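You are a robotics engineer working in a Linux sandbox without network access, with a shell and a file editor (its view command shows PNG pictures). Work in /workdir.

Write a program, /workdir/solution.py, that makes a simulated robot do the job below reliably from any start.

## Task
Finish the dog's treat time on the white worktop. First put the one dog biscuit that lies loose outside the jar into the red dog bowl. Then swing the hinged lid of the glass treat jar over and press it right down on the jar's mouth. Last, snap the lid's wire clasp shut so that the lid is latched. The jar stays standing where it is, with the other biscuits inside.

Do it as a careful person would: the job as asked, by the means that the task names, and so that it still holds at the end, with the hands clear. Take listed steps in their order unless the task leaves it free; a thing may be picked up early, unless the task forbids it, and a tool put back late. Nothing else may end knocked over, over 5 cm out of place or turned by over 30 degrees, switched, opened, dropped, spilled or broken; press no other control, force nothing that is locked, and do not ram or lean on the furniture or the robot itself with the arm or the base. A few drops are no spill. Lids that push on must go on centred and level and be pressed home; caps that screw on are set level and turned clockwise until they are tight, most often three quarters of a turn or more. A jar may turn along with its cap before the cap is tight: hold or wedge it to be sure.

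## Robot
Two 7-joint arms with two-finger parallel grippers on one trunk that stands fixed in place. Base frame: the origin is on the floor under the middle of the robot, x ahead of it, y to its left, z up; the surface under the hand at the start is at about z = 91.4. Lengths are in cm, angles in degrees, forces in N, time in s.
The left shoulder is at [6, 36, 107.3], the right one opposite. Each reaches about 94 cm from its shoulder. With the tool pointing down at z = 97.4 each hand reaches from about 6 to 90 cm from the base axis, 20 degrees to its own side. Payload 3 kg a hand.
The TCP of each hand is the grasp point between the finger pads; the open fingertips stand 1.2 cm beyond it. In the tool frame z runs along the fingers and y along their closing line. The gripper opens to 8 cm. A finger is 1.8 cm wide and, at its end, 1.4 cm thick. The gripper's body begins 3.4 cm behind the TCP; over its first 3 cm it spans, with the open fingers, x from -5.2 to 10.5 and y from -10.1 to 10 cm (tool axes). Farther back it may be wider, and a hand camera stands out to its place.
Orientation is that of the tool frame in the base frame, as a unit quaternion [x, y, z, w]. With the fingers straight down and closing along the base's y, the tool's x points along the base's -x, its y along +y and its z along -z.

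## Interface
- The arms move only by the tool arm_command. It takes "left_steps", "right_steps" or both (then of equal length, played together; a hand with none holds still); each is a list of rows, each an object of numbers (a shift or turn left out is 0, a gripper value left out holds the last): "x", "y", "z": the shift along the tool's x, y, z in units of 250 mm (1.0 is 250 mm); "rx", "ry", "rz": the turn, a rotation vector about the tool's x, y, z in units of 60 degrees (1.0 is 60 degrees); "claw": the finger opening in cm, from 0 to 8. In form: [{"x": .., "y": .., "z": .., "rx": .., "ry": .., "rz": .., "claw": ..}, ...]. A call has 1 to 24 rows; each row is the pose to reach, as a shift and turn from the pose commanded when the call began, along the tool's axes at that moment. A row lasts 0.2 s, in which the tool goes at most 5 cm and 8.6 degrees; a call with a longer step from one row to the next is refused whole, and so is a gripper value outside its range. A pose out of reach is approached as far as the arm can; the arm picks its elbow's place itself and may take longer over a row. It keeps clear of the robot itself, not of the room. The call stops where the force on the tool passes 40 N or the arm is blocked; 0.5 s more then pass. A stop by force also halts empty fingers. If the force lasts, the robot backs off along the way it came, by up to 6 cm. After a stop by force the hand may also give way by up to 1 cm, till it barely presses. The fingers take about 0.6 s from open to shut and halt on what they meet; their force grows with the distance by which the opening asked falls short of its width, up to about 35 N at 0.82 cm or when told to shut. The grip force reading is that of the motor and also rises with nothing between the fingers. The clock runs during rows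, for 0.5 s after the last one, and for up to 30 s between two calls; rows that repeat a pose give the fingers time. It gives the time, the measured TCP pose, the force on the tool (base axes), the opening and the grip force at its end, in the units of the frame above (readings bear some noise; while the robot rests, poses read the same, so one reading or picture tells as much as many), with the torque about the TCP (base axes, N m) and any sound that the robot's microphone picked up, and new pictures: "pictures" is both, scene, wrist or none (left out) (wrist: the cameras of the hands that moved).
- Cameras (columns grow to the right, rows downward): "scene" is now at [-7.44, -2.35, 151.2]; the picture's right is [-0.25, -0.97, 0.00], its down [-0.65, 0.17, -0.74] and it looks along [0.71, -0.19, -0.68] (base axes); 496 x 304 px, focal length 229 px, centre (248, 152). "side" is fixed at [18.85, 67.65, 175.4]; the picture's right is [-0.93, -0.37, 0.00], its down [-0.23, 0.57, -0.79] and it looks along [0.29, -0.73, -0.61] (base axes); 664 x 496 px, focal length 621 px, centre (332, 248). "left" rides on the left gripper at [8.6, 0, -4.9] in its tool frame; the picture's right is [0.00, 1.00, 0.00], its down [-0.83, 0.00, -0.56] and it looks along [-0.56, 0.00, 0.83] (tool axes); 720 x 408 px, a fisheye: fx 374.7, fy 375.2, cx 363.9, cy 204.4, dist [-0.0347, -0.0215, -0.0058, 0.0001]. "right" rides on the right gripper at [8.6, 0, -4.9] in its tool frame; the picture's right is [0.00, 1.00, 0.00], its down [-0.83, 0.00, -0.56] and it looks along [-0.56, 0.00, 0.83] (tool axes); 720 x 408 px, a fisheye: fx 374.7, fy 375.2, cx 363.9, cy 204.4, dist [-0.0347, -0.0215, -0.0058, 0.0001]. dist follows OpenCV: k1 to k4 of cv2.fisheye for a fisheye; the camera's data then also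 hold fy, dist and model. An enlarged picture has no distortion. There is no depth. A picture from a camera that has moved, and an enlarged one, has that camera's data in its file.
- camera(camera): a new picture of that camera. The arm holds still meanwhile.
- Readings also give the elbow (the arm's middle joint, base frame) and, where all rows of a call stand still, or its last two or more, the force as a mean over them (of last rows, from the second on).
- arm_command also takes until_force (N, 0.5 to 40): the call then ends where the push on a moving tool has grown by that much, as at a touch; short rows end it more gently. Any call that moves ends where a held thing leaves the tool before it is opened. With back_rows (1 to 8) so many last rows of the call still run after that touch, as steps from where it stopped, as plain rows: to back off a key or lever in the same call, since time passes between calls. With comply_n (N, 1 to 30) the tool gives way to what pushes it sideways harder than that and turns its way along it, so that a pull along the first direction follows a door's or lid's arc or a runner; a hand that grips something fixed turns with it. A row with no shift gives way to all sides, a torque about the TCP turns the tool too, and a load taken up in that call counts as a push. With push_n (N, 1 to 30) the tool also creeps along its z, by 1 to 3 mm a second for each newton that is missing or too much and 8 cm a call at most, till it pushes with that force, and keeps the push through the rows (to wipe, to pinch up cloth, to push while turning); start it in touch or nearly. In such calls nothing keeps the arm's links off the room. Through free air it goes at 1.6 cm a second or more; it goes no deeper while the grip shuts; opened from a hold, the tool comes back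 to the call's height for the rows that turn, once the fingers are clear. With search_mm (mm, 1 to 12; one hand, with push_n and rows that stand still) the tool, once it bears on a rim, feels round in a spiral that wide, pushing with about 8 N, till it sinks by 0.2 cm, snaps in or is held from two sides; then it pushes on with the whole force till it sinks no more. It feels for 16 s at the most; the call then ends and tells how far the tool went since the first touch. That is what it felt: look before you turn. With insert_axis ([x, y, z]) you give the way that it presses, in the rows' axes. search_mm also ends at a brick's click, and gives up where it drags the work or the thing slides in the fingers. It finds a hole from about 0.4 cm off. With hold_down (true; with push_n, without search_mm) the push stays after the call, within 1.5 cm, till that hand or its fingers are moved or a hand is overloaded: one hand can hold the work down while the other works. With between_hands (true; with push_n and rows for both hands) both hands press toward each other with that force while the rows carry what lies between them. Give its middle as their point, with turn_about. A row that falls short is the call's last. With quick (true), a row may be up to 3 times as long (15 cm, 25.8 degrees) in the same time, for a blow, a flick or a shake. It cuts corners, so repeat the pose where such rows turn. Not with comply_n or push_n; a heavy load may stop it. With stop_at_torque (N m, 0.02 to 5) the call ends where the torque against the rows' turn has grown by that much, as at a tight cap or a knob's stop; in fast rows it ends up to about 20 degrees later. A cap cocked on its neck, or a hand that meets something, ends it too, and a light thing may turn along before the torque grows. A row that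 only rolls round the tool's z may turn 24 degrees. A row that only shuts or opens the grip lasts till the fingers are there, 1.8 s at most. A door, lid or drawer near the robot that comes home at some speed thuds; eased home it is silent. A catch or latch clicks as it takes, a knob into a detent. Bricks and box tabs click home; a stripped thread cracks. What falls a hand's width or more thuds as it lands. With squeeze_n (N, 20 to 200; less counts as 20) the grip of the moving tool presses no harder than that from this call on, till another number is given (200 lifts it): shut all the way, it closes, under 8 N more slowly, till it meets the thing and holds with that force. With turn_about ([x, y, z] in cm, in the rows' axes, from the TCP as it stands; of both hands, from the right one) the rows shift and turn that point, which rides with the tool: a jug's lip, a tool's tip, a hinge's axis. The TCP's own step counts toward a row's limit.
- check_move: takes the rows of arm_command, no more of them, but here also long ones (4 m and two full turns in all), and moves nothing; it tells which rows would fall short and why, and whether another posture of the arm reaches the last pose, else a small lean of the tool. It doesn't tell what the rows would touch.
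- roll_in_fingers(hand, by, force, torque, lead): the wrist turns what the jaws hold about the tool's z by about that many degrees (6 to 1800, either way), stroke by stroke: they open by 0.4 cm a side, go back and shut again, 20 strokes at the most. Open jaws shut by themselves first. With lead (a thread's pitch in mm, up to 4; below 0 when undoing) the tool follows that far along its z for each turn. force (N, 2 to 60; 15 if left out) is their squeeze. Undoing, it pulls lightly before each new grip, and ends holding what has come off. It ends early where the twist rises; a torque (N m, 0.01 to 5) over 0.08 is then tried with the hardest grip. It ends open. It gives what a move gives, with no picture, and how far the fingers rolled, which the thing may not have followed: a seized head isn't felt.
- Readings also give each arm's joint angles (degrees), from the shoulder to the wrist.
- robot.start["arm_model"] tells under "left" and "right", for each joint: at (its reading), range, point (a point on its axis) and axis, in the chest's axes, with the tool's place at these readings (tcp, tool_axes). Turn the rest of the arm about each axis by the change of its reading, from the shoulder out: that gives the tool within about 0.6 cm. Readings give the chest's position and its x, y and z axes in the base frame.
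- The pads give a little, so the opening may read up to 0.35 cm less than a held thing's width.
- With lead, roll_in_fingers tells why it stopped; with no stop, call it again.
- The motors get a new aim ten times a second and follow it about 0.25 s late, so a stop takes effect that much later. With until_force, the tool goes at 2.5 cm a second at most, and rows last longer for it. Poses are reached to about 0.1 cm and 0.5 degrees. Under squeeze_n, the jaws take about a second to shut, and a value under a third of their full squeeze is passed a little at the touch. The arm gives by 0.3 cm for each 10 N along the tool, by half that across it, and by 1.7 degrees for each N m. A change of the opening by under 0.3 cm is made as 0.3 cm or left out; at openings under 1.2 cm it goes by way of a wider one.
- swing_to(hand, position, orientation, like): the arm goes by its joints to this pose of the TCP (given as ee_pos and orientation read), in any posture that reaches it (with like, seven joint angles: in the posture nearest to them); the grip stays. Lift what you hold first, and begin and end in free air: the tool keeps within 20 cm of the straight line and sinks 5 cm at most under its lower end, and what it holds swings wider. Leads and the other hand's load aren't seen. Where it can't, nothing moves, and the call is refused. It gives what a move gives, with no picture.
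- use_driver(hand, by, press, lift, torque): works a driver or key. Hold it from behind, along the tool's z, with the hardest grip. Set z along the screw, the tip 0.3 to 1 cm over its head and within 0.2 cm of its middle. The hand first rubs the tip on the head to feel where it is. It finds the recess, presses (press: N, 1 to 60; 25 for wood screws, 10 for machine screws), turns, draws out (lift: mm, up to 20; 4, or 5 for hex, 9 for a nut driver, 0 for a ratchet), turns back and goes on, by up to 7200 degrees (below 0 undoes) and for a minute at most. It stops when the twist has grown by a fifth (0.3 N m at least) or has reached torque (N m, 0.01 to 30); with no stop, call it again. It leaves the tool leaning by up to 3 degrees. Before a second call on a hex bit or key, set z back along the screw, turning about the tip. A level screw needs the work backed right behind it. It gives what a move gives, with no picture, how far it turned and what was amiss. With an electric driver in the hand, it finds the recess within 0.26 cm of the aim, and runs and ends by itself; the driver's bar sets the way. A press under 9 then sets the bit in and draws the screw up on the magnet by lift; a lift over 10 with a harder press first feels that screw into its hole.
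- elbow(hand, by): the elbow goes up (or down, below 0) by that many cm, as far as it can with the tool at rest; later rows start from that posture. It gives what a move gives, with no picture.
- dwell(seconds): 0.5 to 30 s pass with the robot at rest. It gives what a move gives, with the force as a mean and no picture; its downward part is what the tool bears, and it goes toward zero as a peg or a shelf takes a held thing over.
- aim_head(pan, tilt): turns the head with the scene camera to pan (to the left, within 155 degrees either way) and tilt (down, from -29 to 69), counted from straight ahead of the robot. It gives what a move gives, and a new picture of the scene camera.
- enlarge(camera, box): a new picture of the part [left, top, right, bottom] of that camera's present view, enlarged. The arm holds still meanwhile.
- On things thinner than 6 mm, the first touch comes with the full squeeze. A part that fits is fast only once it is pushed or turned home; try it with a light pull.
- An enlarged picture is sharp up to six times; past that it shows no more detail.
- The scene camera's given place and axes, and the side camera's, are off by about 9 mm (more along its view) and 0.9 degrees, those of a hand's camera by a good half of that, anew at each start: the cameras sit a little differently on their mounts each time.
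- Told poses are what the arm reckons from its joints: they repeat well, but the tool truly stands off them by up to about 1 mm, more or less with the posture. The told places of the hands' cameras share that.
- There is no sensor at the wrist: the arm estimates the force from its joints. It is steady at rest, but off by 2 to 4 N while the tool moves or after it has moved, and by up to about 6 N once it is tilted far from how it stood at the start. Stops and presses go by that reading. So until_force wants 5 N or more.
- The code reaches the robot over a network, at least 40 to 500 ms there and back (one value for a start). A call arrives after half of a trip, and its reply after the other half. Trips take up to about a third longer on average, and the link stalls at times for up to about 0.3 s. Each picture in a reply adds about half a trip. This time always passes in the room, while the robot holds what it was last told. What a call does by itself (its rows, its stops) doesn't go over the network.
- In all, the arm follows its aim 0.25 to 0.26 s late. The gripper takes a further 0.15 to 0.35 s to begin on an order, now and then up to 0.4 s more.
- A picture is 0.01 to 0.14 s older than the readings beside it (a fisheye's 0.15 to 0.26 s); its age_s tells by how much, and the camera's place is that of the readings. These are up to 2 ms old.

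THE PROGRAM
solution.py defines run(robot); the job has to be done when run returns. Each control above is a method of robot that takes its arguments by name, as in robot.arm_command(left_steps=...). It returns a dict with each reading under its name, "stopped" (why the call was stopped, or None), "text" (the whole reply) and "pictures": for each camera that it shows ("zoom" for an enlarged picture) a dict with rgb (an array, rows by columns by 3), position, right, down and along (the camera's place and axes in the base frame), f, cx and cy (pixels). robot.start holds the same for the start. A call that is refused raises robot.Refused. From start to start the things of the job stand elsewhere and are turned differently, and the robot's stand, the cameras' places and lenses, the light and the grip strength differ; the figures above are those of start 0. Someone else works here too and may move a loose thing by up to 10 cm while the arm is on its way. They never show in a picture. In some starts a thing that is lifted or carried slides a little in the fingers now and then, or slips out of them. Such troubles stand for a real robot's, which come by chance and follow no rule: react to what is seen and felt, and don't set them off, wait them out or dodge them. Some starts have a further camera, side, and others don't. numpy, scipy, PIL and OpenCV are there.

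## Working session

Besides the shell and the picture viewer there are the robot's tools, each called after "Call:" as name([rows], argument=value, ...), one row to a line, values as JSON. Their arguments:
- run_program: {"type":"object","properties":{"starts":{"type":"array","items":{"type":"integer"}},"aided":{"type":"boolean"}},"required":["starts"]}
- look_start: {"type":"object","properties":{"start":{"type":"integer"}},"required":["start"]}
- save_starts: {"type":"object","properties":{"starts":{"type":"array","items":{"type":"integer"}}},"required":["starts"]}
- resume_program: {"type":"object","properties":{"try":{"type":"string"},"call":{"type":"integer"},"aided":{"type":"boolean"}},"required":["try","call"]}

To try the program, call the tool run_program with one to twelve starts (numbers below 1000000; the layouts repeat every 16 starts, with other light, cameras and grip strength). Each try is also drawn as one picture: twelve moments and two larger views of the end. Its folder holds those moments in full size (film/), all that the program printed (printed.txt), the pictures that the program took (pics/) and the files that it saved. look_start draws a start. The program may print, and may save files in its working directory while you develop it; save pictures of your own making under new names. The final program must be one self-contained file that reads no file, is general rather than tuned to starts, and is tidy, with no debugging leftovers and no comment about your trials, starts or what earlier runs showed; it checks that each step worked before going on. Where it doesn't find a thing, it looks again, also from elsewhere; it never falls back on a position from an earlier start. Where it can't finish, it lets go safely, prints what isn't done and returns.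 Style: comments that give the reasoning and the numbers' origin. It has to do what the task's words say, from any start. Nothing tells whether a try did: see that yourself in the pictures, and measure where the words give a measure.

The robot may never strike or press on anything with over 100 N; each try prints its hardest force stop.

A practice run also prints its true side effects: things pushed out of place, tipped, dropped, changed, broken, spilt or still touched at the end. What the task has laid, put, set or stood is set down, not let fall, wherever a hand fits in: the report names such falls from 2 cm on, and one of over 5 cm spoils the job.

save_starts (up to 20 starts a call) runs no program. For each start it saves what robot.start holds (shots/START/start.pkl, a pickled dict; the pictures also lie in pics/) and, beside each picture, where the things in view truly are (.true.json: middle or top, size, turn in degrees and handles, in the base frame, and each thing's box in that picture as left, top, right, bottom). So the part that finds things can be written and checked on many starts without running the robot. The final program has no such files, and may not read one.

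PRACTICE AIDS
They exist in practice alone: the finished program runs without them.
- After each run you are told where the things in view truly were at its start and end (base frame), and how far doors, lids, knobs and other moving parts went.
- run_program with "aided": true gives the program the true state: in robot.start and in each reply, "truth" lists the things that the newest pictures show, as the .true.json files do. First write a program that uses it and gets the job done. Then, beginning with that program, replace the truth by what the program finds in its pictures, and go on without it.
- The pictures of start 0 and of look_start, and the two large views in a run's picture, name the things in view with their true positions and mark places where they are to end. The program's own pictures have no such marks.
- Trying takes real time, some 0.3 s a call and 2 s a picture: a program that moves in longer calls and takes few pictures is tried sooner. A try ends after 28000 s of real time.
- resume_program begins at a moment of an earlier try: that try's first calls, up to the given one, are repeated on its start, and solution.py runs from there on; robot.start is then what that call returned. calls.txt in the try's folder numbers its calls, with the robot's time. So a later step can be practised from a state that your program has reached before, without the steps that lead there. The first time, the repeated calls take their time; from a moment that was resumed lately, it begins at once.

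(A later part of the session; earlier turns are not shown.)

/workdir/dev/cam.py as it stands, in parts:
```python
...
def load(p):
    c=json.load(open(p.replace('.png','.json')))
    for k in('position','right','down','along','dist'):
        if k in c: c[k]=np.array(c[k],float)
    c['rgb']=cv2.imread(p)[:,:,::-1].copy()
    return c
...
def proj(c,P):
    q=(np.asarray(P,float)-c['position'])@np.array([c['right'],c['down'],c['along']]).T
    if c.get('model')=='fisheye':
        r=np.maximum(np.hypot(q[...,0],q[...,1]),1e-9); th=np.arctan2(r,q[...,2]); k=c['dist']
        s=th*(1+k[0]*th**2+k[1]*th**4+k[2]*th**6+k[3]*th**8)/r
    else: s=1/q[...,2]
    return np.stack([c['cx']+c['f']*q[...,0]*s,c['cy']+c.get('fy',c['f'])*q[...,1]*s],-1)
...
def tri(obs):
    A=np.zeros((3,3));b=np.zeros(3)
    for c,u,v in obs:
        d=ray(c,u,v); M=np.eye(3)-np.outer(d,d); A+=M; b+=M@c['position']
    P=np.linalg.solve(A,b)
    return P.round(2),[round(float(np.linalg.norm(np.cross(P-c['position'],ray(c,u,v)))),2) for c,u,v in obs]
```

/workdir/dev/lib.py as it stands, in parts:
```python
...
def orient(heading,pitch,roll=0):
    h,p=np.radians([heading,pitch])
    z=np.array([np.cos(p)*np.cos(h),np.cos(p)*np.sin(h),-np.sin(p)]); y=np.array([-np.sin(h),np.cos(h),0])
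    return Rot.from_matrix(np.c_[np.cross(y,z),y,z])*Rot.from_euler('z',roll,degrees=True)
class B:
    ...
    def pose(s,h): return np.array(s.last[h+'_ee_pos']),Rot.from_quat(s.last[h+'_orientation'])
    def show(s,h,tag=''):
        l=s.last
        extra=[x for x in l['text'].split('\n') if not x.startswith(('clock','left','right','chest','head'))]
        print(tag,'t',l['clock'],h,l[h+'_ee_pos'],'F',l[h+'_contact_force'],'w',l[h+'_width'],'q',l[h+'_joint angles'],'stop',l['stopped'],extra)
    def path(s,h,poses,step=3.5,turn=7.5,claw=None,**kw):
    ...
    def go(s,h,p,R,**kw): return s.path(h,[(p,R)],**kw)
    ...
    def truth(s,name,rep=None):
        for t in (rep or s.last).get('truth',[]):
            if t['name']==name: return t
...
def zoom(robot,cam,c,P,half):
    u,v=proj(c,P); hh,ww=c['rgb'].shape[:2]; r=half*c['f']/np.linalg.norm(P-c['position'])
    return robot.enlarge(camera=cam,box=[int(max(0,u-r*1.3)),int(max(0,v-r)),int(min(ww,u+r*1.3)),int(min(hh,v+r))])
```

View /workdir/runs/003_start0/film.png

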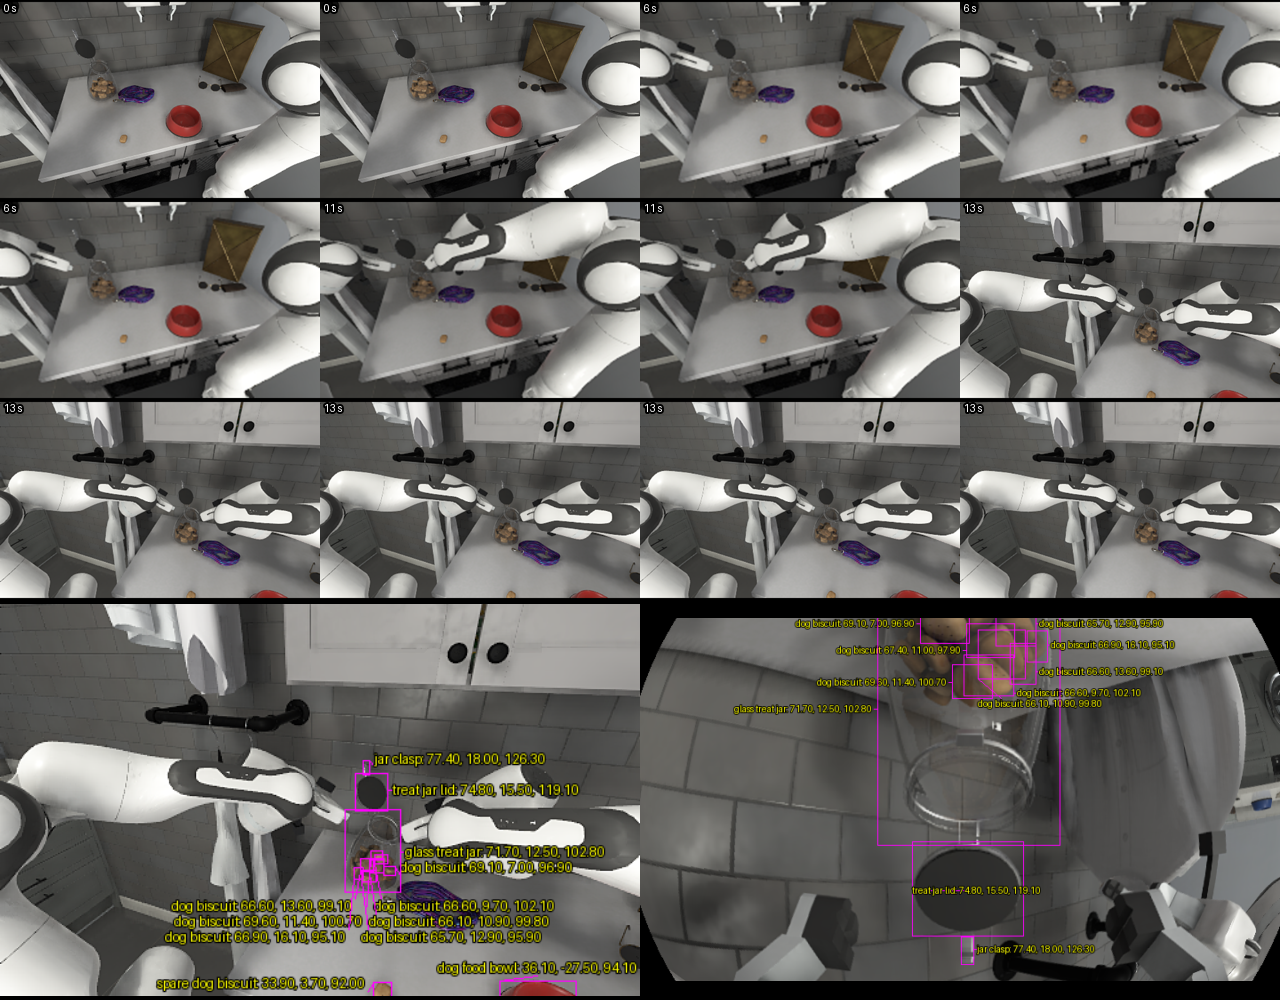

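View /workdir/runs/003_start0/pics/006_zoom.png

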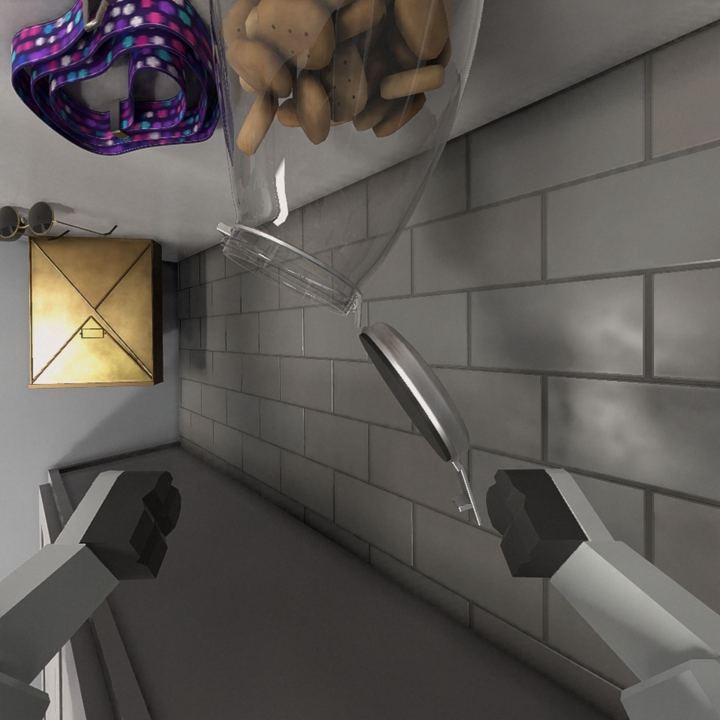

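View /workdir/runs/003_start0/pics/011_zoom.png

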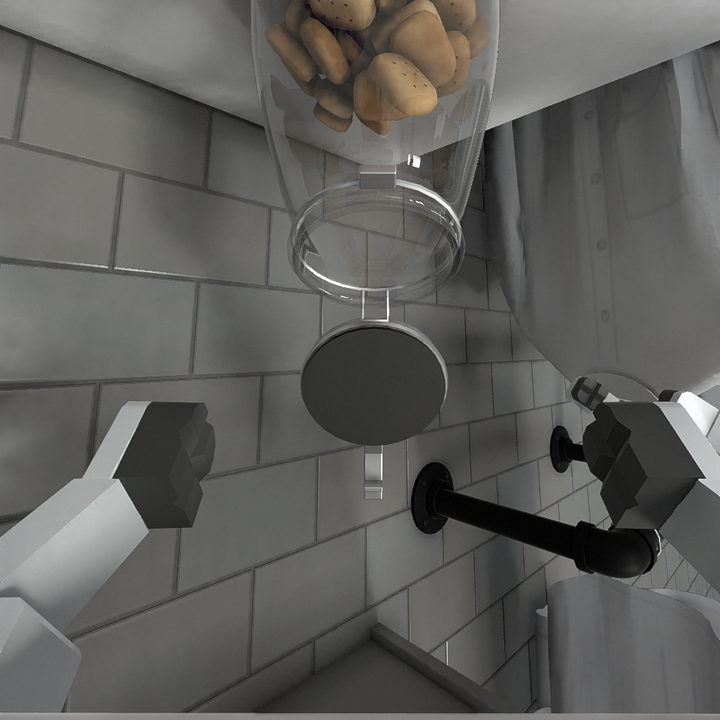

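View /workdir/runs/003_start0/pics/013_side.png

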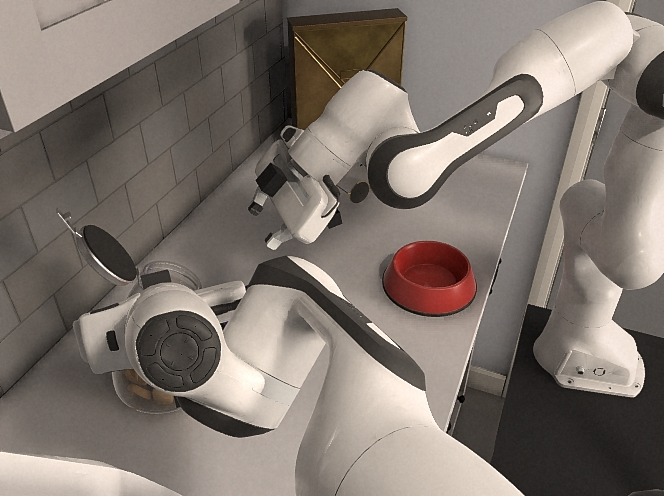

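View /workdir/runs/003_start0/pics/002_left.png

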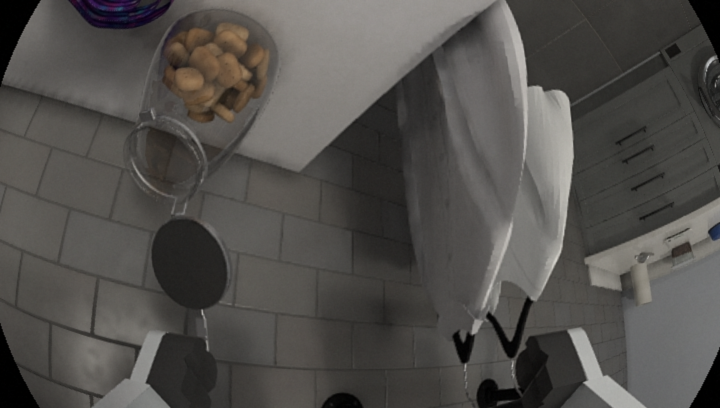

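```bash
cd /workdir/dev; cat > rect.py <<'EOF'
from cam import *
UP=np.array([0,0,1.])
def rectify(c,H,u,ur=(-12,18),zr=(-16,18),s=30,off=0):
    a=np.cross(u,UP)
    U,Z=np.meshgrid(np.arange(ur[0],ur[1],1/s),np.arange(zr[1],zr[0],-1/s))
    P=H+U[...,None]*u+Z[...,None]*UP+off*a
    uv=proj(c,P).astype(np.float32)
    im=cv2.remap(np.ascontiguousarray(c['rgb'][:,:,::-1]),uv[...,0],uv[...,1],cv2.INTER_CUBIC)
    im=cv2.convertScaleAbs(im,alpha=1.4)
    g=im.copy()
    for x in range(ur[0],ur[1],2):
        cv2.line(g,(int((x-ur[0])*s),0),(int((x-ur[0])*s),5000),(0,255,255),1); cv2.putText(im,str(x),(int((x-ur[0])*s)+2,12),0,.4,(0,255,255))
    for z in range(zr[0],zr[1],2):
        cv2.line(g,(0,int((zr[1]-z)*s)),(5000,int((zr[1]-z)*s)),(0,255,255),1); cv2.putText(im,str(z),(2,int((zr[1]-z)*s)-2),0,.4,(0,255,255))
    return cv2.addWeighted(im,.8,g,.2,0)
if __name__=='__main__':
    H=np.array([72.2,13,114.9]); u=np.array([-.722,-.692,0])
    cv2.imwrite('../pics/a.png',rectify(load('../runs/003_start0/pics/006_zoom.png'),H,u))
    R='../runs/003_start0/pics/'
    L=load(R+'002_left.png'); L0=load(R+'000_left.png'); z=load(R+'011_zoom.png'); s=load(R+'014_scene.png'); L1=load(R+'001_left.png')
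    k=496/640
    print('rail wall flange',tri([(L,343,404),(z,428,498)]))
    print('rail elbow',tri([(s,(254)*k,(716-604)*k),(z,635,552)]))
    print('cab corner',tri([(s,(285)*k,(679-604)*k),(load(R+'000_side.png'),15,130)]))
EOF
python3 rect.py
```

```text
rail wall flange (array([ 93.84,  46.85, 137.2 ]), [0.72, 0.72])
rail elbow (array([ 69.51,  51.92, 139.45]), [0.56, 0.56])
cab corner (array([ 59.14,  35.49, 151.45]), [0.92, 0.92])
```

View /workdir/pics/a.png

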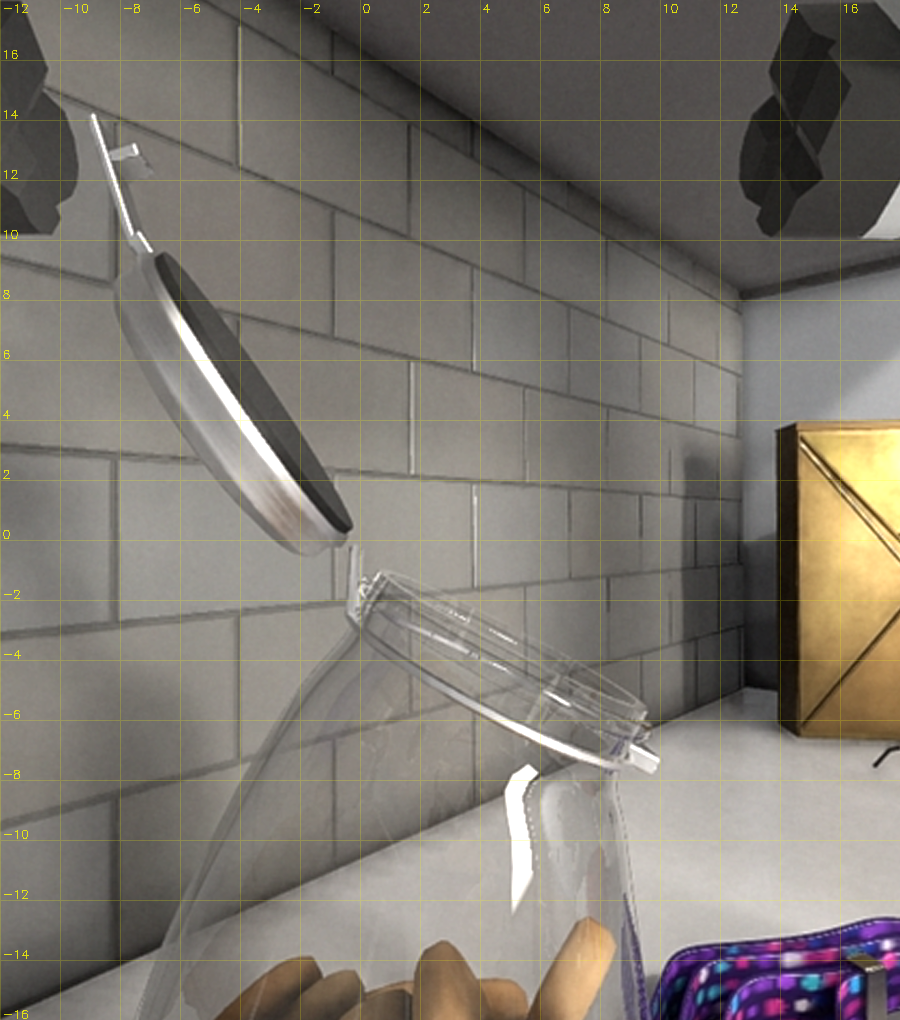

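```bash
cd /workdir; cat > dev/e2.py <<'EOF'
def run(robot):
    b=B(robot)
    lid=b.truth('treat jar lid'); H=np.array(lid['pivot']); a=np.array(lid['axis']); a/=np.linalg.norm(a); u=np.cross(UP,a)
    def L(ang,r,n,s):
        t=np.radians(ang-27); return H+r*(u*np.cos(t)+UP*np.sin(t))+n*(-u*np.sin(t)+UP*np.cos(t))+s*a
    def st(tag):
        b.show('left',tag)
        print('     ',[(t['name'],t.get('now'),t['centre']) for t in b.last['truth'] if 'jar' in t['name']])
    b.go('left',H+a*20+u*8+UP*8,orient(-40,40),claw=0.0); st('pre')
    R=orient(-46,15)
    b.go('left',L(150,8,4.8,9),R,pictures='wrist'); st('beside')
    b.go('left',L(150,8,4.8,3.2),R,step=1,until_force=8,pictures='both'); st('behind')
    for ang in range(140,49,-10):
        b.path('left',[(L(ang+5,8,4.0,3.2),R),(L(ang,8,4.0,3.2),R)],step=0.5,until_force=15,pictures='wrist' if ang%20 else 'none'); st(ang)
        b.last=robot.dwell(seconds=1); st('dwell')
    robot.camera(camera='side')
EOF
cat dev/lib.py dev/e2.py > solution.py
```

```text
(no output)
```

Call:
run_program(starts=[0], aided=true)

```text
start 0: the program ran to its end; ended at 40 s after 24 calls; force stops 0; side effects: none; picture: runs/004_start0/film.png
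truly, at the start (base frame, cm): spare dog biscuit middle [33.9, 3.7, 92.0], turned 159.0 degrees; dog food bowl middle [36.1, -27.5, 94.1], turned 161.0 degrees; treat jar lid middle [74.8, 15.5, 119.1], turned to 150.0 degrees (shut 0.0, open 150.0); jar clasp middle [77.4, 18.0, 126.3], turned to 75.0 degrees (shut 0.0, open 75.0)
truly, at the end (base frame, cm): spare dog biscuit middle [33.9, 3.7, 92.0], turned 159.0 degrees; dog food bowl middle [36.1, -27.5, 94.1], turned 161.0 degrees; treat jar lid middle [68.4, 9.3, 113.1], turned to -0.0 degrees (shut 0.0, open 150.0); jar clasp middle [63.8, 4.8, 108.4], turned to 64.4 degrees (shut 0.0, open 75.0); dog biscuit middle [66.7, 9.6, 101.9], turned -41.0 degrees; dog biscuit middle [69.7, 11.4, 100.6], turned -50.0 degrees; dog biscuit middle [66.1, 10.8, 99.7], turned 79.0 degrees; dog biscuit middle [66.5, 13.6, 99.1], turned -129.0 degrees; dog biscuit middle [70.7, 13.0, 99.2], turned 159.0 degrees; glass treat jar middle [71.7, 12.5, 102.8], turned -136.0 degrees; dog biscuit middle [71.8, 8.1, 98.2], turned -118.0 degrees; dog biscuit middle [69.2, 15.1, 97.6], turned -115.0 degrees; dog biscuit middle [68.3, 15.5, 96.8], turned 19.0 degrees; dog biscuit middle [74.9, 15.6, 98.4], turned -128.0 degrees; dog biscuit middle [69.1, 7.0, 96.8], turned -29.0 degrees; dog biscuit middle [75.6, 12.2, 98.0], turned 38.0 degrees
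truly, parts that move: treat jar lid turns from 0 (shut) to 150 (open) degrees: 150 at the start, -0 to 150 on the way, -0 at the end; jar clasp turns from 0 (shut) to 75 (open) degrees: 75 at the start, 64.4 to 75 on the way, 64.4 at the end
, 64.4, [63.8, 4.8, 108.4]), ('glass treat jar', None, [71.7, 12.5, 102.8])]
dwell t 27.0 left [69.97, 15.22, 123.84] F [-3.7, 0.8, 4.9] w 0.0 q [113.3, -42.5, -80.6, 122.0, 23.8, -6.2, -66.5] stop None []
      [('treat jar lid', -0.0, [68.4, 9.3, 113.1]), ('jar clasp', 64.4, [63.8, 4.8, 108.4]), ('glass treat jar', None, [71.7, 12.5, 102.8])]
80 t 28.4 left [68.78, 14.17, 123.65] F [-3.4, 2.3, 5.4] w 0.0 q [112.7, -41.3, -79.2, 124.0, 24.5, -8.2, -65.4] stop None []
      [('treat jar lid', -0.0, [68.4, 9.3, 113.1]), ('jar clasp', 64.4, [63.8, 4.8, 108.4]), ('glass treat jar', None, [71.7, 12.5, 102.8])]
dwell t 30.0 left [68.79, 14.19, 123.66] F [-3.5, 2.3, 5.3] w 0.0 q [112.7, -41.3, -79.3, 124.0, 24.5, -8.2, -65.4] stop None []
      [('treat jar lid', -0.0, [68.4, 9.3, 113.1]), ('jar clasp', 64.4, [63.8, 4.8, 108.4]), ('glass treat jar', None, [71.7, 12.5, 102.8])]
70 t 31.5 left [67.76, 13.14, 123.32] F [-2.2, 0.7, 4.8] w 0.0 q [112.9, -41.4, -78.4, 125.6, 24.5, -9.7, -65.1] stop None []
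      [('treat jar lid', -0.0, [68.4, 9.3, 113.1]), ('jar clasp', 64.4, [63.8, 4.8, 108.4]), ('glass treat jar', None, [71.7, 12.5, 102.8])]
dwell t 33.2 left [67.79, 13.2, 123.33] F [-2.1, 0.4, 4.9] w 0.0 q [112.8, -41.4, -78.4, 125.6, 24.5, -9.6, -65.1] stop None []
      [('treat jar lid', -0.0, [68.4, 9.3, 113.1]), ('jar clasp', 64.4, [63.8, 4.8, 108.4]), ('glass treat jar', None, [71.7, 12.5, 102.8])]
60 t 34.6 left [66.67, 12.17, 122.64] F [-3.3, 0.3, 4.8] w 0.0 q [113.8, -42.8, -77.9, 127.7, 24.2, -13.0, -65.3] stop None []
      [('treat jar lid', -0.0, [68.4, 9.3, 113.1]), ('jar clasp', 64.4, [63.8, 4.8, 108.4]), ('glass treat jar', None, [71.7, 12.5, 102.8])]
dwell t 36.3 left [66.68, 12.18, 122.64] F [-3.2, 0.3, 4.8] w 0.0 q [113.8, -42.8, -77.9, 127.7, 24.2, -12.9, -65.3] stop None []
      [('treat jar lid', -0.0, [68.4, 9.3, 113.1]), ('jar clasp', 64.4, [63.8, 4.8, 108.4]), ('glass treat jar', None, [71.7, 12.5, 102.8])]
50 t 37.7 left [65.75, 11.26, 121.66] F [-2.4, -0.4, 4.2] w 0.0 q [114.5, -42.1, -77.9, 129.4, 24.6, -15.3, -64.7] stop None []
      [('treat jar lid', -0.0, [68.4, 9.3, 113.1]), ('jar clasp', 64.4, [63.8, 4.8, 108.4]), ('glass treat jar', None, [71.7, 12.5, 102.8])]
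dwell t 39.4 left [65.76, 11.28, 121.68] F [-2.3, -0.2, 4.3] w 0.0 q [114.5, -42.1, -77.9, 129.4, 24.6, -15.2, -64.7] stop None []
      [('treat jar lid', -0.0, [68.4, 9.3, 113.1]), ('jar clasp', 64.4, [63.8, 4.8, 108.4]), ('glass treat jar', None, [71.7, 12.5, 102.8])]
```

```bash
cd /workdir; head -28 runs/004_start0/printed.txt | cut -c1-230; ls runs/004_start0/pics | grep png
```

```text
pre t 2.8 left [52.5, 21.85, 122.87] F [-2.1, 1.2, 3.4] w 0.0 q [41.6, -37.5, -24.4, 146.8, 11.1, 21.7, -33.3] stop None []
      [('treat jar lid', 150.0, [74.8, 15.5, 119.1]), ('jar clasp', 75.0, [77.4, 18.0, 126.3]), ('glass treat jar', None, [71.7, 12.5, 102.8])]
beside t 4.7 left [72.01, 25.37, 118.92] F [-2.2, -1.4, 4.4] w 0.0 q [105.2, -52.0, -83.1, 123.6, 20.7, -0.3, -74.9] stop None []
      [('treat jar lid', 150.0, [74.8, 15.5, 119.1]), ('jar clasp', 75.0, [77.4, 18.0, 126.3]), ('glass treat jar', None, [71.7, 12.5, 102.8])]
behind t 7.7 left [76.1, 21.21, 119.04] F [-3.3, -0.1, 4.7] w 0.0 q [117.9, -50.4, -90.3, 114.4, 20.5, -1.3, -73.2] stop None []
      [('treat jar lid', 150.0, [74.8, 15.5, 119.1]), ('jar clasp', 75.0, [77.4, 18.0, 126.3]), ('glass treat jar', None, [71.7, 12.5, 102.8])]
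140 t 9.7 left [74.9, 20.05, 120.73] F [-3.7, 1.2, 4.7] w 0.0 q [116.7, -48.6, -88.0, 115.6, 21.3, -1.3, -71.5] stop None []
      [('treat jar lid', 145.2, [74.6, 15.3, 119.4]), ('jar clasp', 75.0, [76.7, 17.3, 126.9]), ('glass treat jar', None, [71.7, 12.5, 102.8])]
dwell t 11.3 left [74.91, 20.03, 120.75] F [-3.6, 1.4, 5.2] w 0.0 q [116.7, -48.6, -88.0, 115.5, 21.3, -1.2, -71.5] stop None []
      [('treat jar lid', 145.1, [74.6, 15.3, 119.4]), ('jar clasp', 75.0, [76.7, 17.3, 126.9]), ('glass treat jar', None, [71.7, 12.5, 102.8])]
130 t 12.8 left [74.1, 19.15, 121.74] F [-3.7, 0.9, 4.2] w 0.0 q [116.0, -46.1, -86.8, 116.6, 21.9, -2.1, -70.1] stop None []
      [('treat jar lid', 135.2, [74.0, 14.7, 119.9]), ('jar clasp', 75.0, [75.2, 15.8, 127.8]), ('glass treat jar', None, [71.7, 12.5, 102.8])]
dwell t 14.5 left [74.12, 19.17, 121.72] F [-3.7, 0.6, 4.1] w 0.0 q [116.0, -46.2, -86.9, 116.5, 21.9, -2.1, -70.1] stop None []
      [('treat jar lid', 135.5, [74.0, 14.7, 119.9]), ('jar clasp', 75.0, [75.2, 15.9, 127.7]), ('glass treat jar', None, [71.7, 12.5, 102.8])]
120 t 15.9 left [73.21, 18.44, 122.74] F [-2.5, -0.1, 3.7] w 0.0 q [115.0, -45.6, -85.0, 117.5, 22.2, -2.4, -69.4] stop None []
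      [('treat jar lid', 126.6, [73.4, 14.1, 120.2]), ('jar clasp', 75.0, [73.8, 14.5, 128.2]), ('glass treat jar', None, [71.7, 12.5, 102.8])]
dwell t 17.6 left [73.21, 18.44, 122.73] F [-2.4, -0.3, 3.6] w 0.0 q [115.0, -45.6, -85.0, 117.5, 22.2, -2.4, -69.4] stop None []
      [('treat jar lid', 126.6, [73.4, 14.1, 120.2]), ('jar clasp', 75.0, [73.8, 14.5, 128.2]), ('glass treat jar', None, [71.7, 12.5, 102.8])]
110 t 19.0 left [72.09, 17.32, 123.35] F [-3.3, 0.0, 5.0] w 0.0 q [114.2, -43.5, -83.5, 119.0, 23.3, -3.5, -67.6] stop None []
      [('treat jar lid', 115.2, [72.6, 13.4, 120.5]), ('jar clasp', 75.0, [71.8, 12.6, 128.4]), ('glass treat jar', None, [71.7, 12.5, 102.8])]
dwell t 20.7 left [72.11, 17.32, 123.33] F [-3.4, -0.1, 4.9] w 0.0 q [114.2, -43.5, -83.5, 118.9, 23.2, -3.5, -67.7] stop None []
      [('treat jar lid', 115.2, [72.6, 13.4, 120.5]), ('jar clasp', 75.0, [71.8, 12.6, 128.4]), ('glass treat jar', None, [71.7, 12.5, 102.8])]
100 t 22.2 left [71.08, 16.39, 123.66] F [-2.9, 0.0, 5.0] w 0.0 q [113.6, -43.2, -82.0, 120.4, 23.4, -4.7, -67.2] stop None []
      [('treat jar lid', 103.9, [71.9, 12.6, 120.5]), ('jar clasp', 75.0, [69.9, 10.8, 128.0]), ('glass treat jar', None, [71.7, 12.5, 102.8])]
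dwell t 23.8 left [71.0, 16.35, 123.7] F [-3.1, 0.2, 5.5] w 0.0 q [113.5, -43.2, -81.9, 120.5, 23.4, -4.7, -67.2] stop None []
      [('treat jar lid', 103.9, [71.9, 12.6, 120.5]), ('jar clasp', 75.0, [69.9, 10.8, 128.0]), ('glass treat jar', None, [71.7, 12.5, 102.8])]
90 t 25.2 left [69.96, 15.22, 123.83] F [-3.7, 0.9, 4.9] w 0.0 q [113.3, -42.5, -80.6, 122.0, 23.8, -6.3, -66.4] stop None ['heard: thud']
      [('treat jar lid', -0.0, [68.4, 9.3, 113.1]), ('jar clasp', 64.4, [63.8, 4.8, 108.4]), ('glass treat jar', None, [71.7, 12.5, 102.8])]
000_left.png
000_right.png
000_scene.png
000_side.png
002_left.png
003_left.png
003_scene.png
006_left.png
011_left.png
016_left.png
021_left.png
026_left.png
029_side.png
```

```bash
cd /workdir; cat > dev/e3.py <<'EOF'
def run(robot):
    b=B(robot)
    lid=b.truth('treat jar lid'); H=np.array(lid['pivot']); a=np.array(lid['axis']); a/=np.linalg.norm(a); u=np.cross(UP,a)
    print(b.truth('glass treat jar'),b.truth('jar clasp'),lid)
    def J(uu,z,s=0): return H+uu*u+z*UP+s*a
    def st(tag,h='right'):
        l=b.last; p,R=b.pose(h); tip=p+R.apply([0,0,1.2])-H; F=np.array(l[h+'_contact_force'])
        print(tag,'tip',np.round([tip@u,tip[2],tip@a],2),'F',np.round([F@u,F[2],F@a],1),l['stopped'],l.get('heard'),[(t['name'][-5:],t.get('now'),t['centre'] if 'glass' in t['name'] else '',t.get('tilt')) for t in b.last['truth'] if 'jar' in t['name']])
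    b.go('left',J(8,1,12),orient(-46,25),claw=8,pictures='wrist'); st('left away','left')
    c=b.last['pictures']['left']
    zoom(robot,'left',c,J(8,-5),4)
    R=orient(44,20); z=R.apply([0,0,1.])
    b.go('right',J(22,4),orient(44,35),claw=0.0); st('pre')
    def tip(ang,n):
        t=np.radians(ang-111.5); return J(10.15+3*np.cos(t)-n*np.sin(t),-4.75+3*np.sin(t)+n*np.cos(t))-1.2*z
    b.go('right',tip(75,2),R); st('over')
    for ang,n in [(60,.7),(45,.7),(30,.7),(20,.7),(14,.7),(8,.7),(4,.7),(0,.7),(0,.5),(0,.3),(0,.1),(0,-.1)]:
        b.go('right',tip(ang,n),R,step=0.4,until_force=15); st((ang,n))
        if ang in (30,8) or n in(.3,-.1): zoom(robot,'left',c,J(8,-5),4)
    b.go('right',tip(0,4),R,pictures='wrist'); st('away')
    zoom(robot,'left',c,J(8,-5),4)
EOF
cat dev/lib.py dev/e3.py > solution.py
```

```text
(no output)
```

Call:
resume_program(try="004_start0", call=23, aided=true)

```text
start 0: the program ran to its end; ended at 60 s after 22 calls; force stops 0; side effects: biscuit was pushed out of place; biscuit was pushed out of place; biscuit was pushed out of place; picture: runs/005_start0/film.png
truly, at the start (base frame, cm): spare dog biscuit middle [33.9, 3.7, 92.0], turned 159.0 degrees; dog food bowl middle [36.1, -27.5, 94.1], turned 161.0 degrees; treat jar lid middle [74.8, 15.5, 119.1], turned to 150.0 degrees (shut 0.0, open 150.0); jar clasp middle [77.4, 18.0, 126.3], turned to 75.0 degrees (shut 0.0, open 75.0)
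truly, at the end (base frame, cm): spare dog biscuit middle [33.9, 3.7, 92.0], turned 159.0 degrees; dog food bowl middle [36.1, -27.5, 94.1], turned 161.0 degrees; treat jar lid middle [69.3, 10.2, 113.1], turned to -0.0 degrees (shut 0.0, open 150.0); jar clasp middle [66.3, 7.3, 107.9], turned to 6.0 degrees (shut 0.0, open 75.0); dog biscuit middle [68.7, 8.6, 99.0], turned 1.0 degrees; dog biscuit middle [67.1, 11.8, 99.6], turned 77.0 degrees; dog biscuit middle [68.3, 12.0, 97.9], turned 159.0 degrees; dog biscuit middle [70.8, 12.3, 100.5], turned -52.0 degrees; snap hook middle [60.8, 4.4, 93.1], turned -122.0 degrees; dog biscuit middle [70.7, 7.5, 96.0], turned -34.0 degrees; dog biscuit middle [72.7, 8.8, 98.2], turned -109.0 degrees; dog biscuit middle [67.0, 14.9, 98.9], turned -122.0 degrees; dog biscuit middle [67.7, 9.8, 94.0], turned 91.0 degrees; dog biscuit middle [71.0, 7.5, 94.6], turned -35.0 degrees; dog biscuit middle [66.6, 13.9, 95.9], turned -106.0 degrees; dog biscuit middle [72.4, 11.2, 97.6], turned -82.0 degrees
truly, parts that move: treat jar lid turns from 0 (shut) to 150 (open) degrees: 150 at the start, -0 to 150 on the way, -0 at the end; jar clasp turns from 0 (shut) to 75 (open) degrees: 75 at the start, 5.6 to 75 on the way, 6 at the end
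13.1], 'handles': [[65.2, 6.2, 110.9]], 'moves': 'turns', 'axis': [-0.69, 0.72, 0.0], 'pivot': [72.2, 13.0, 114.9], 'now': -0.0, 'shut_open': [0.0, 150.0]}
left away tip [ 8.07  0.5  10.93] F [1.5 6.5 2.3] None None [('r lid', -0.0, '', None), ('clasp', 64.4, '', None), ('t jar', None, [71.7, 12.5, 102.8], 0)]
pre tip [21.02  3.38 -0.03] F [-0.5 -0.1  0.2] None None [('r lid', -0.0, '', None), ('clasp', 64.4, '', None), ('t jar', None, [71.7, 12.5, 102.8], 0)]
over tip [13.75 -4.97  0.07] F [0.8 0.9 0.2] None None [('r lid', -0.0, '', None), ('clasp', 64.4, '', None)]
(60, 0.7) tip [12.6  -6.69 -0.06] F [ 0.2  0.8 -0.9] None None [('r lid', -0.0, '', None), ('clasp', 63.7, '', None)]
(45, 0.7) tip [11.98 -7.25 -0.02] F [-0.4  0.1 -0.9] None None [('r lid', -0.0, '', None), ('clasp', 51.7, '', None)]
(30, 0.7) tip [11.29 -7.63  0.1 ] F [-0.   1.1 -1.3] None None [('r lid', -0.0, '', None), ('clasp', 34.6, '', None), ('t jar', None, [71.7, 12.5, 102.8], 0)]
(20, 0.7) tip [10.79 -7.7  -0.08] F [-0.1  1.  -1.5] None None [('r lid', -0.0, '', None), ('clasp', 21.2, '', None), ('t jar', None, [71.7, 12.5, 102.8], 0)]
(14, 0.7) tip [10.51 -7.83 -0.04] F [ 0.5  0.7 -1.2] None None [('r lid', -0.0, '', None), ('clasp', 14.4, '', None), ('t jar', None, [71.7, 12.5, 102.8], 0)]
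(8, 0.7) tip [10.12 -7.91  0.03] F [ 2.1 -0.2 -1. ] None None [('r lid', -0.0, '', None), ('clasp', 5.8, '', None), ('t jar', None, [71.7, 12.5, 102.8], 0)]
(4, 0.7) tip [ 9.99 -7.74  0.01] F [ 3.3 -0.5 -0.7] None None [('r lid', -0.0, '', None), ('clasp', 5.6, '', None), ('t jar', None, [71.8, 12.6, 102.8], 0)]
(0, 0.7) tip [ 9.74 -7.83 -0.05] F [ 3.6 -0.9 -1.1] None None [('r lid', -0.0, '', None), ('clasp', 5.6, '', None), ('t jar', None, [72.0, 12.7, 102.8], 0)]
(0, 0.5) tip [ 9.45 -7.72  0.04] F [ 3.2 -1.  -1.3] None None [('r lid', -0.0, '', None), ('clasp', 5.7, '', None), ('t jar', None, [72.2, 13.0, 102.8], 0)]
(0, 0.3) tip [ 9.28 -7.61  0.06] F [ 2.4 -1.  -1.2] None None [('r lid', -0.0, '', None), ('clasp', 5.8, '', None), ('t jar', None, [72.4, 13.1, 102.8], 0)]
(0, 0.1) tip [ 9.2  -7.6  -0.07] F [ 3.8 -1.3 -1.4] None None [('r lid', -0.0, '', None), ('clasp', 5.6, '', None), ('t jar', None, [72.4, 13.2, 102.8], 0)]
(0, -0.1) tip [ 8.9  -7.53  0.03] F [ 4.2 -2.2 -0.6] None None [('r lid', -0.0, '', None), ('clasp', 5.6, '', None), ('t jar', None, [72.6, 13.4, 102.8], 0)]
away tip [12.73 -8.96  0.  ] F [-0.2  0.  -1. ] None None [('r lid', -0.0, '', None), ('clasp', 6.0, '', None)]
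```

```bash
cd /workdir; head -c 900 runs/005_start0/printed.txt; ls runs/005_start0/pics | grep png; cd dev; python3 -c "
from rect import *
import glob
H=np.array([72.2,13,114.9]); u=np.array([-.722,-.692,0])
ims=[rectify(load(f),H,u,(5,15),(-10,0),45) for f in sorted(glob.glob('../runs/005_start0/pics/*zoom.png'))]
while len(ims)<6: ims.append(ims[0]*0)
cv2.imwrite('../pics/a.png',np.vstack([np.hstack(ims[:3]),np.hstack(ims[3:6])]))
"
```

```text
{'name': 'glass treat jar', 'centre': [71.7, 12.5, 102.8], 'size': [17.2, 17.1, 22.8], 'yaw': -136.0, 'tilt': 0, 'foot_top_z': [91.4, 114.2]} {'name': 'jar clasp', 'centre': [63.8, 4.8, 108.4], 'handles': [[63.0, 4.1, 107.4]], 'moves': 'turns', 'axis': [-0.69, 0.72, 0.0], 'pivot': [64.9, 5.9, 110.1], 'now': 64.4, 'shut_open': [0.0, 75.0]} {'name': 'treat jar lid', 'centre': [68.4, 9.3, 113.1], 'handles': [[65.2, 6.2, 110.9]], 'moves': 'turns', 'axis': [-0.69, 0.72, 0.0], 'pivot': [72.2, 13.0, 114.9], 'now': -0.0, 'shut_open': [0.0, 150.0]}
left away tip [ 8.07  0.5  10.93] F [1.5 6.5 2.3] None None [('r lid', -0.0, '', None), ('clasp', 64.4, '', None), ('t jar', None, [71.7, 12.5, 102.8], 0)]
pre tip [21.02  3.38 -0.03] F [-0.5 -0.1  0.2] None None [('r lid', -0.0, '', None), ('clasp', 64.4, '', None), ('t jar', None, [71.7, 12.5, 102.8], 0)]
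over tip [13.75 -4.97  0.07] F [0.8 0.9 0.2] 031_left.png
032_zoom.png
040_zoom.png
044_zoom.png
050_zoom.png
053_zoom.png
054_right.png
055_zoom.png
```

View /workdir/pics/a.png

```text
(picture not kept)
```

```bash
cd /workdir; cat > dev/e4.py <<'EOF'
def run(robot):
    b=B(robot)
    lid=b.truth('treat jar lid'); H=np.array(lid['pivot']); a=np.array(lid['axis']); a/=np.linalg.norm(a); u=np.cross(UP,a)
    def J(uu,z,s=0): return H+uu*u+z*UP+s*a
    def st(tag):
        l=b.last; o=[]
        for h in('left','right'):
            p,R=b.pose(h); tip=p+R.apply([0,0,1.2])-H; F=np.array(l[h+'_contact_force'])
            o+=[h[0],np.round([tip@u,tip[2],tip@a],2),np.round([F@u,F[2],F@a],1)]
        print(tag,*o,l['stopped'],l.get('heard'),[(t.get('now'),t['pivot']) for t in b.last['truth'] if t['name']=='jar clasp'])
    RL=orient(-46,90)
    b.go('left',J(2.2,5,6),orient(-46,50)); st('a')
    b.go('left',J(2.2,3.2,0),RL,pictures='both'); st('b'); b.show('left')
    b.go('left',J(2.2,0.5,0),RL,step=0.2,until_force=6); st('touch')
    b.last=robot.arm_command(left_steps=[{}]*10,push_n=25,hold_down=True,pictures='wrist'); st('hold'); b.show('left')
    c=b.last['pictures']['left']
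    R=orient(44,20); z=R.apply([0,0,1.])
    b.go('right',J(22,0),orient(44,30),claw=0.0); st('pre')
    def tip(ang,n):
        t=np.radians(ang-115); return J(10.15+4.2*np.cos(t)-n*np.sin(t),-4.75+4.2*np.sin(t)+n*np.cos(t))-1.2*z
    b.go('right',tip(75,2),R); st('over')
    for ang,n in [(60,.8),(45,.8),(30,.8),(20,.8),(14,.8),(8,.8),(5,.8),(2,.8),(0,.7),(0,.55),(0,.4),(0,.25),(0,.1),(0,-.1),(0,-.3)]:
        b.go('right',tip(ang,n),R,step=0.4); st((ang,n))
        if b.last.get('heard'): break
    robot.camera(camera='side')
    b.go('right',tip(0,4),R,pictures='wrist'); st('away')
    b.go('left',J(2.2,3.2,0),RL,step=0.3,pictures='wrist'); st('b')
EOF
cat dev/lib.py dev/e4.py > solution.py
```

```text
(no output)
```

Call:
resume_program(try="004_start0", call=23, aided=true)

```text
start 0: the program ran to its end; ended at 66 s after 18 calls; force stops 0; side effects: jar lid is still touched; picture: runs/006_start0/film.png
truly, at the start (base frame, cm): spare dog biscuit middle [33.9, 3.7, 92.0], turned 159.0 degrees; dog food bowl middle [36.1, -27.5, 94.1], turned 161.0 degrees; treat jar lid middle [74.8, 15.5, 119.1], turned to 150.0 degrees (shut 0.0, open 150.0); jar clasp middle [77.4, 18.0, 126.3], turned to 75.0 degrees (shut 0.0, open 75.0)
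truly, at the end (base frame, cm): spare dog biscuit middle [33.9, 3.7, 92.0], turned 159.0 degrees; dog food bowl middle [36.1, -27.5, 94.1], turned 161.0 degrees; treat jar lid middle [68.4, 9.3, 113.1], turned to -0.0 degrees (shut 0.0, open 150.0); jar clasp middle [65.5, 6.6, 108.0], turned to 0.0 degrees (shut 0.0, open 75.0); dog biscuit middle [66.8, 9.4, 101.7], turned -44.0 degrees; dog biscuit middle [66.1, 10.9, 99.7], turned 76.0 degrees; dog biscuit middle [69.2, 7.0, 96.8], turned -31.0 degrees; dog biscuit middle [69.7, 11.5, 100.5], turned -50.0 degrees; dog biscuit middle [67.3, 11.1, 97.9], turned 160.0 degrees; dog biscuit middle [66.8, 9.4, 95.7], turned 68.0 degrees; dog biscuit middle [66.5, 13.8, 99.1], turned -127.0 degrees; dog biscuit middle [71.8, 8.1, 98.2], turned -117.0 degrees; dog biscuit middle [71.4, 10.4, 97.7], turned -77.0 degrees; snap hook middle [60.8, 4.4, 93.1], turned -122.0 degrees; dog biscuit middle [69.6, 10.9, 96.2], turned -76.0 degrees; dog biscuit middle [65.7, 13.0, 95.9], turned -106.0 degrees
truly, parts that move: treat jar lid turns from 0 (shut) to 150 (open) degrees: 150 at the start, -0 to 150 on the way, -0 at the end; jar clasp turns from 0 (shut) to 75 (open) degrees: 75 at the start, -0 to 75 on the way, 0 at the end
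a l [2.27 4.02 5.16] [0.6 5.  1.8] r [38.57 23.07 -2.41] [-0.9  0.7  0.1] None None [(64.4, [64.9, 5.9, 110.1])]
b l [2.08 2.08 0.13] [-0.2  1.9  0.4] r [38.57 23.09 -2.35] [-0.2  0.6  0.5] None None [(64.4, [64.9, 5.9, 110.1])]
 t 43.0 left [70.61, 11.65, 118.18] F [-0.1, 0.4, 1.9] w 0.0 q [56.0, 38.2, -58.5, 63.4, 31.8, 93.6, -39.5] stop None []
touch l [2.1  1.07 0.  ] [-1.4  3.7 -2.3] r [38.54 23.07 -2.38] [-0.6  0.8  0.3] stopped in row 9 (left hand): the force on the tool changed by as much as was asked; the commanded pose now lies on the row's line, as far along as the tool got None [(64.4, [64.9, 5.9, 110.1])]
hold l [2.08 0.97 0.01] [ 0.3 25.4 -3. ] r [38.6  23.08 -2.35] [-0.4  0.8  0.2] None None [(64.4, [64.9, 5.9, 110.1])]
 t 48.2 left [70.68, 11.57, 117.07] F [1.9, -2.4, 25.4] w 0.0 q [57.3, 37.3, -58.1, 66.8, 31.1, 90.3, -40.2] stop None []
pre l [2.08 0.97 0.01] [ 1.  25.9 -1.9] r [20.94 -0.48 -0.04] [-0.5  0.8 -1. ] None None [(64.3, [64.9, 5.9, 110.1])]
over l [2.08 0.97 0.01] [ 0.6 25.9 -2.7] r [14.72 -5.96 -0.12] [ 0.6  0.1 -0.9] None None [(64.3, [64.9, 5.9, 110.1])]
(60, 0.8) l [2.08 0.97 0.01] [ 0.6 25.5 -2.9] r [13.18 -7.84  0.15] [ 1.3  0.4 -0.5] None None [(64.1, [64.9, 5.9, 110.1])]
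(45, 0.8) l [2.08 0.97 0.01] [ 0.4 25.  -3.6] r [12.37 -8.45  0.  ] [ 0.7  1.1 -0.7] None None [(50.0, [64.9, 5.9, 110.1])]
(30, 0.8) l [2.08 0.97 0.01] [ 0.5 25.4 -3. ] r [ 1.129e+01 -8.850e+00 -1.000e-02] [-0.   1.3 -1.8] None None [(32.2, [64.8, 5.9, 110.1])]
(20, 0.8) l [2.08 0.97 0.01] [ 0.4 25.2 -3.3] r [ 1.058e+01 -8.950e+00 -1.000e-02] [-0.1  0.  -0.9] None None [(20.1, [64.8, 5.9, 110.1])]
(14, 0.8) l [2.08 0.97 0.01] [ 0.5 25.5 -3. ] r [10.19 -9.09 -0.05] [ 0.1  0.1 -0.9] None None [(13.8, [64.8, 5.9, 110.1])]
(8, 0.8) l [2.07 0.97 0.01] [ 0.2 25.3 -2.8] r [ 9.66 -9.    0.01] [ 2.8 -0.5 -1. ] None None [(5.6, [64.8, 5.9, 110.1])]
(5, 0.8) l [2.07 0.97 0.01] [ 0.1 25.3 -3. ] r [ 9.61 -9.   -0.02] [ 5.6 -1.2 -0.8] None None [(5.0, [64.9, 5.9, 110.1])]
(2, 0.8) l [2.06 0.97 0.01] [-0.2 25.2 -2.8] r [ 9.36 -9.02 -0.03] [ 9.5 -2.5 -1. ] None None [(1.9, [64.9, 5.9, 110.1])]
(0, 0.7) l [2.01 0.97 0.01] [-1.7 24.8 -3.4] r [ 9.2  -8.97 -0.06] [12.6 -5.2 -0.6] None click [(-0.0, [64.9, 5.9, 110.2])]
away l [2.02 0.97 0.01] [-0.7 25.8 -2. ] r [ 11.52 -10.02   0.23] [-0.2  0.5 -0.6] None None [(0.0, [64.9, 5.9, 110.1])]
b l [2.09 1.02 0.02] [-4.7  9.3 -3. ] r [ 11.43 -10.05   0.12] [-0.4  0.3 -0.5] None None [(0.0, [64.9, 5.9, 110.1])]
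```

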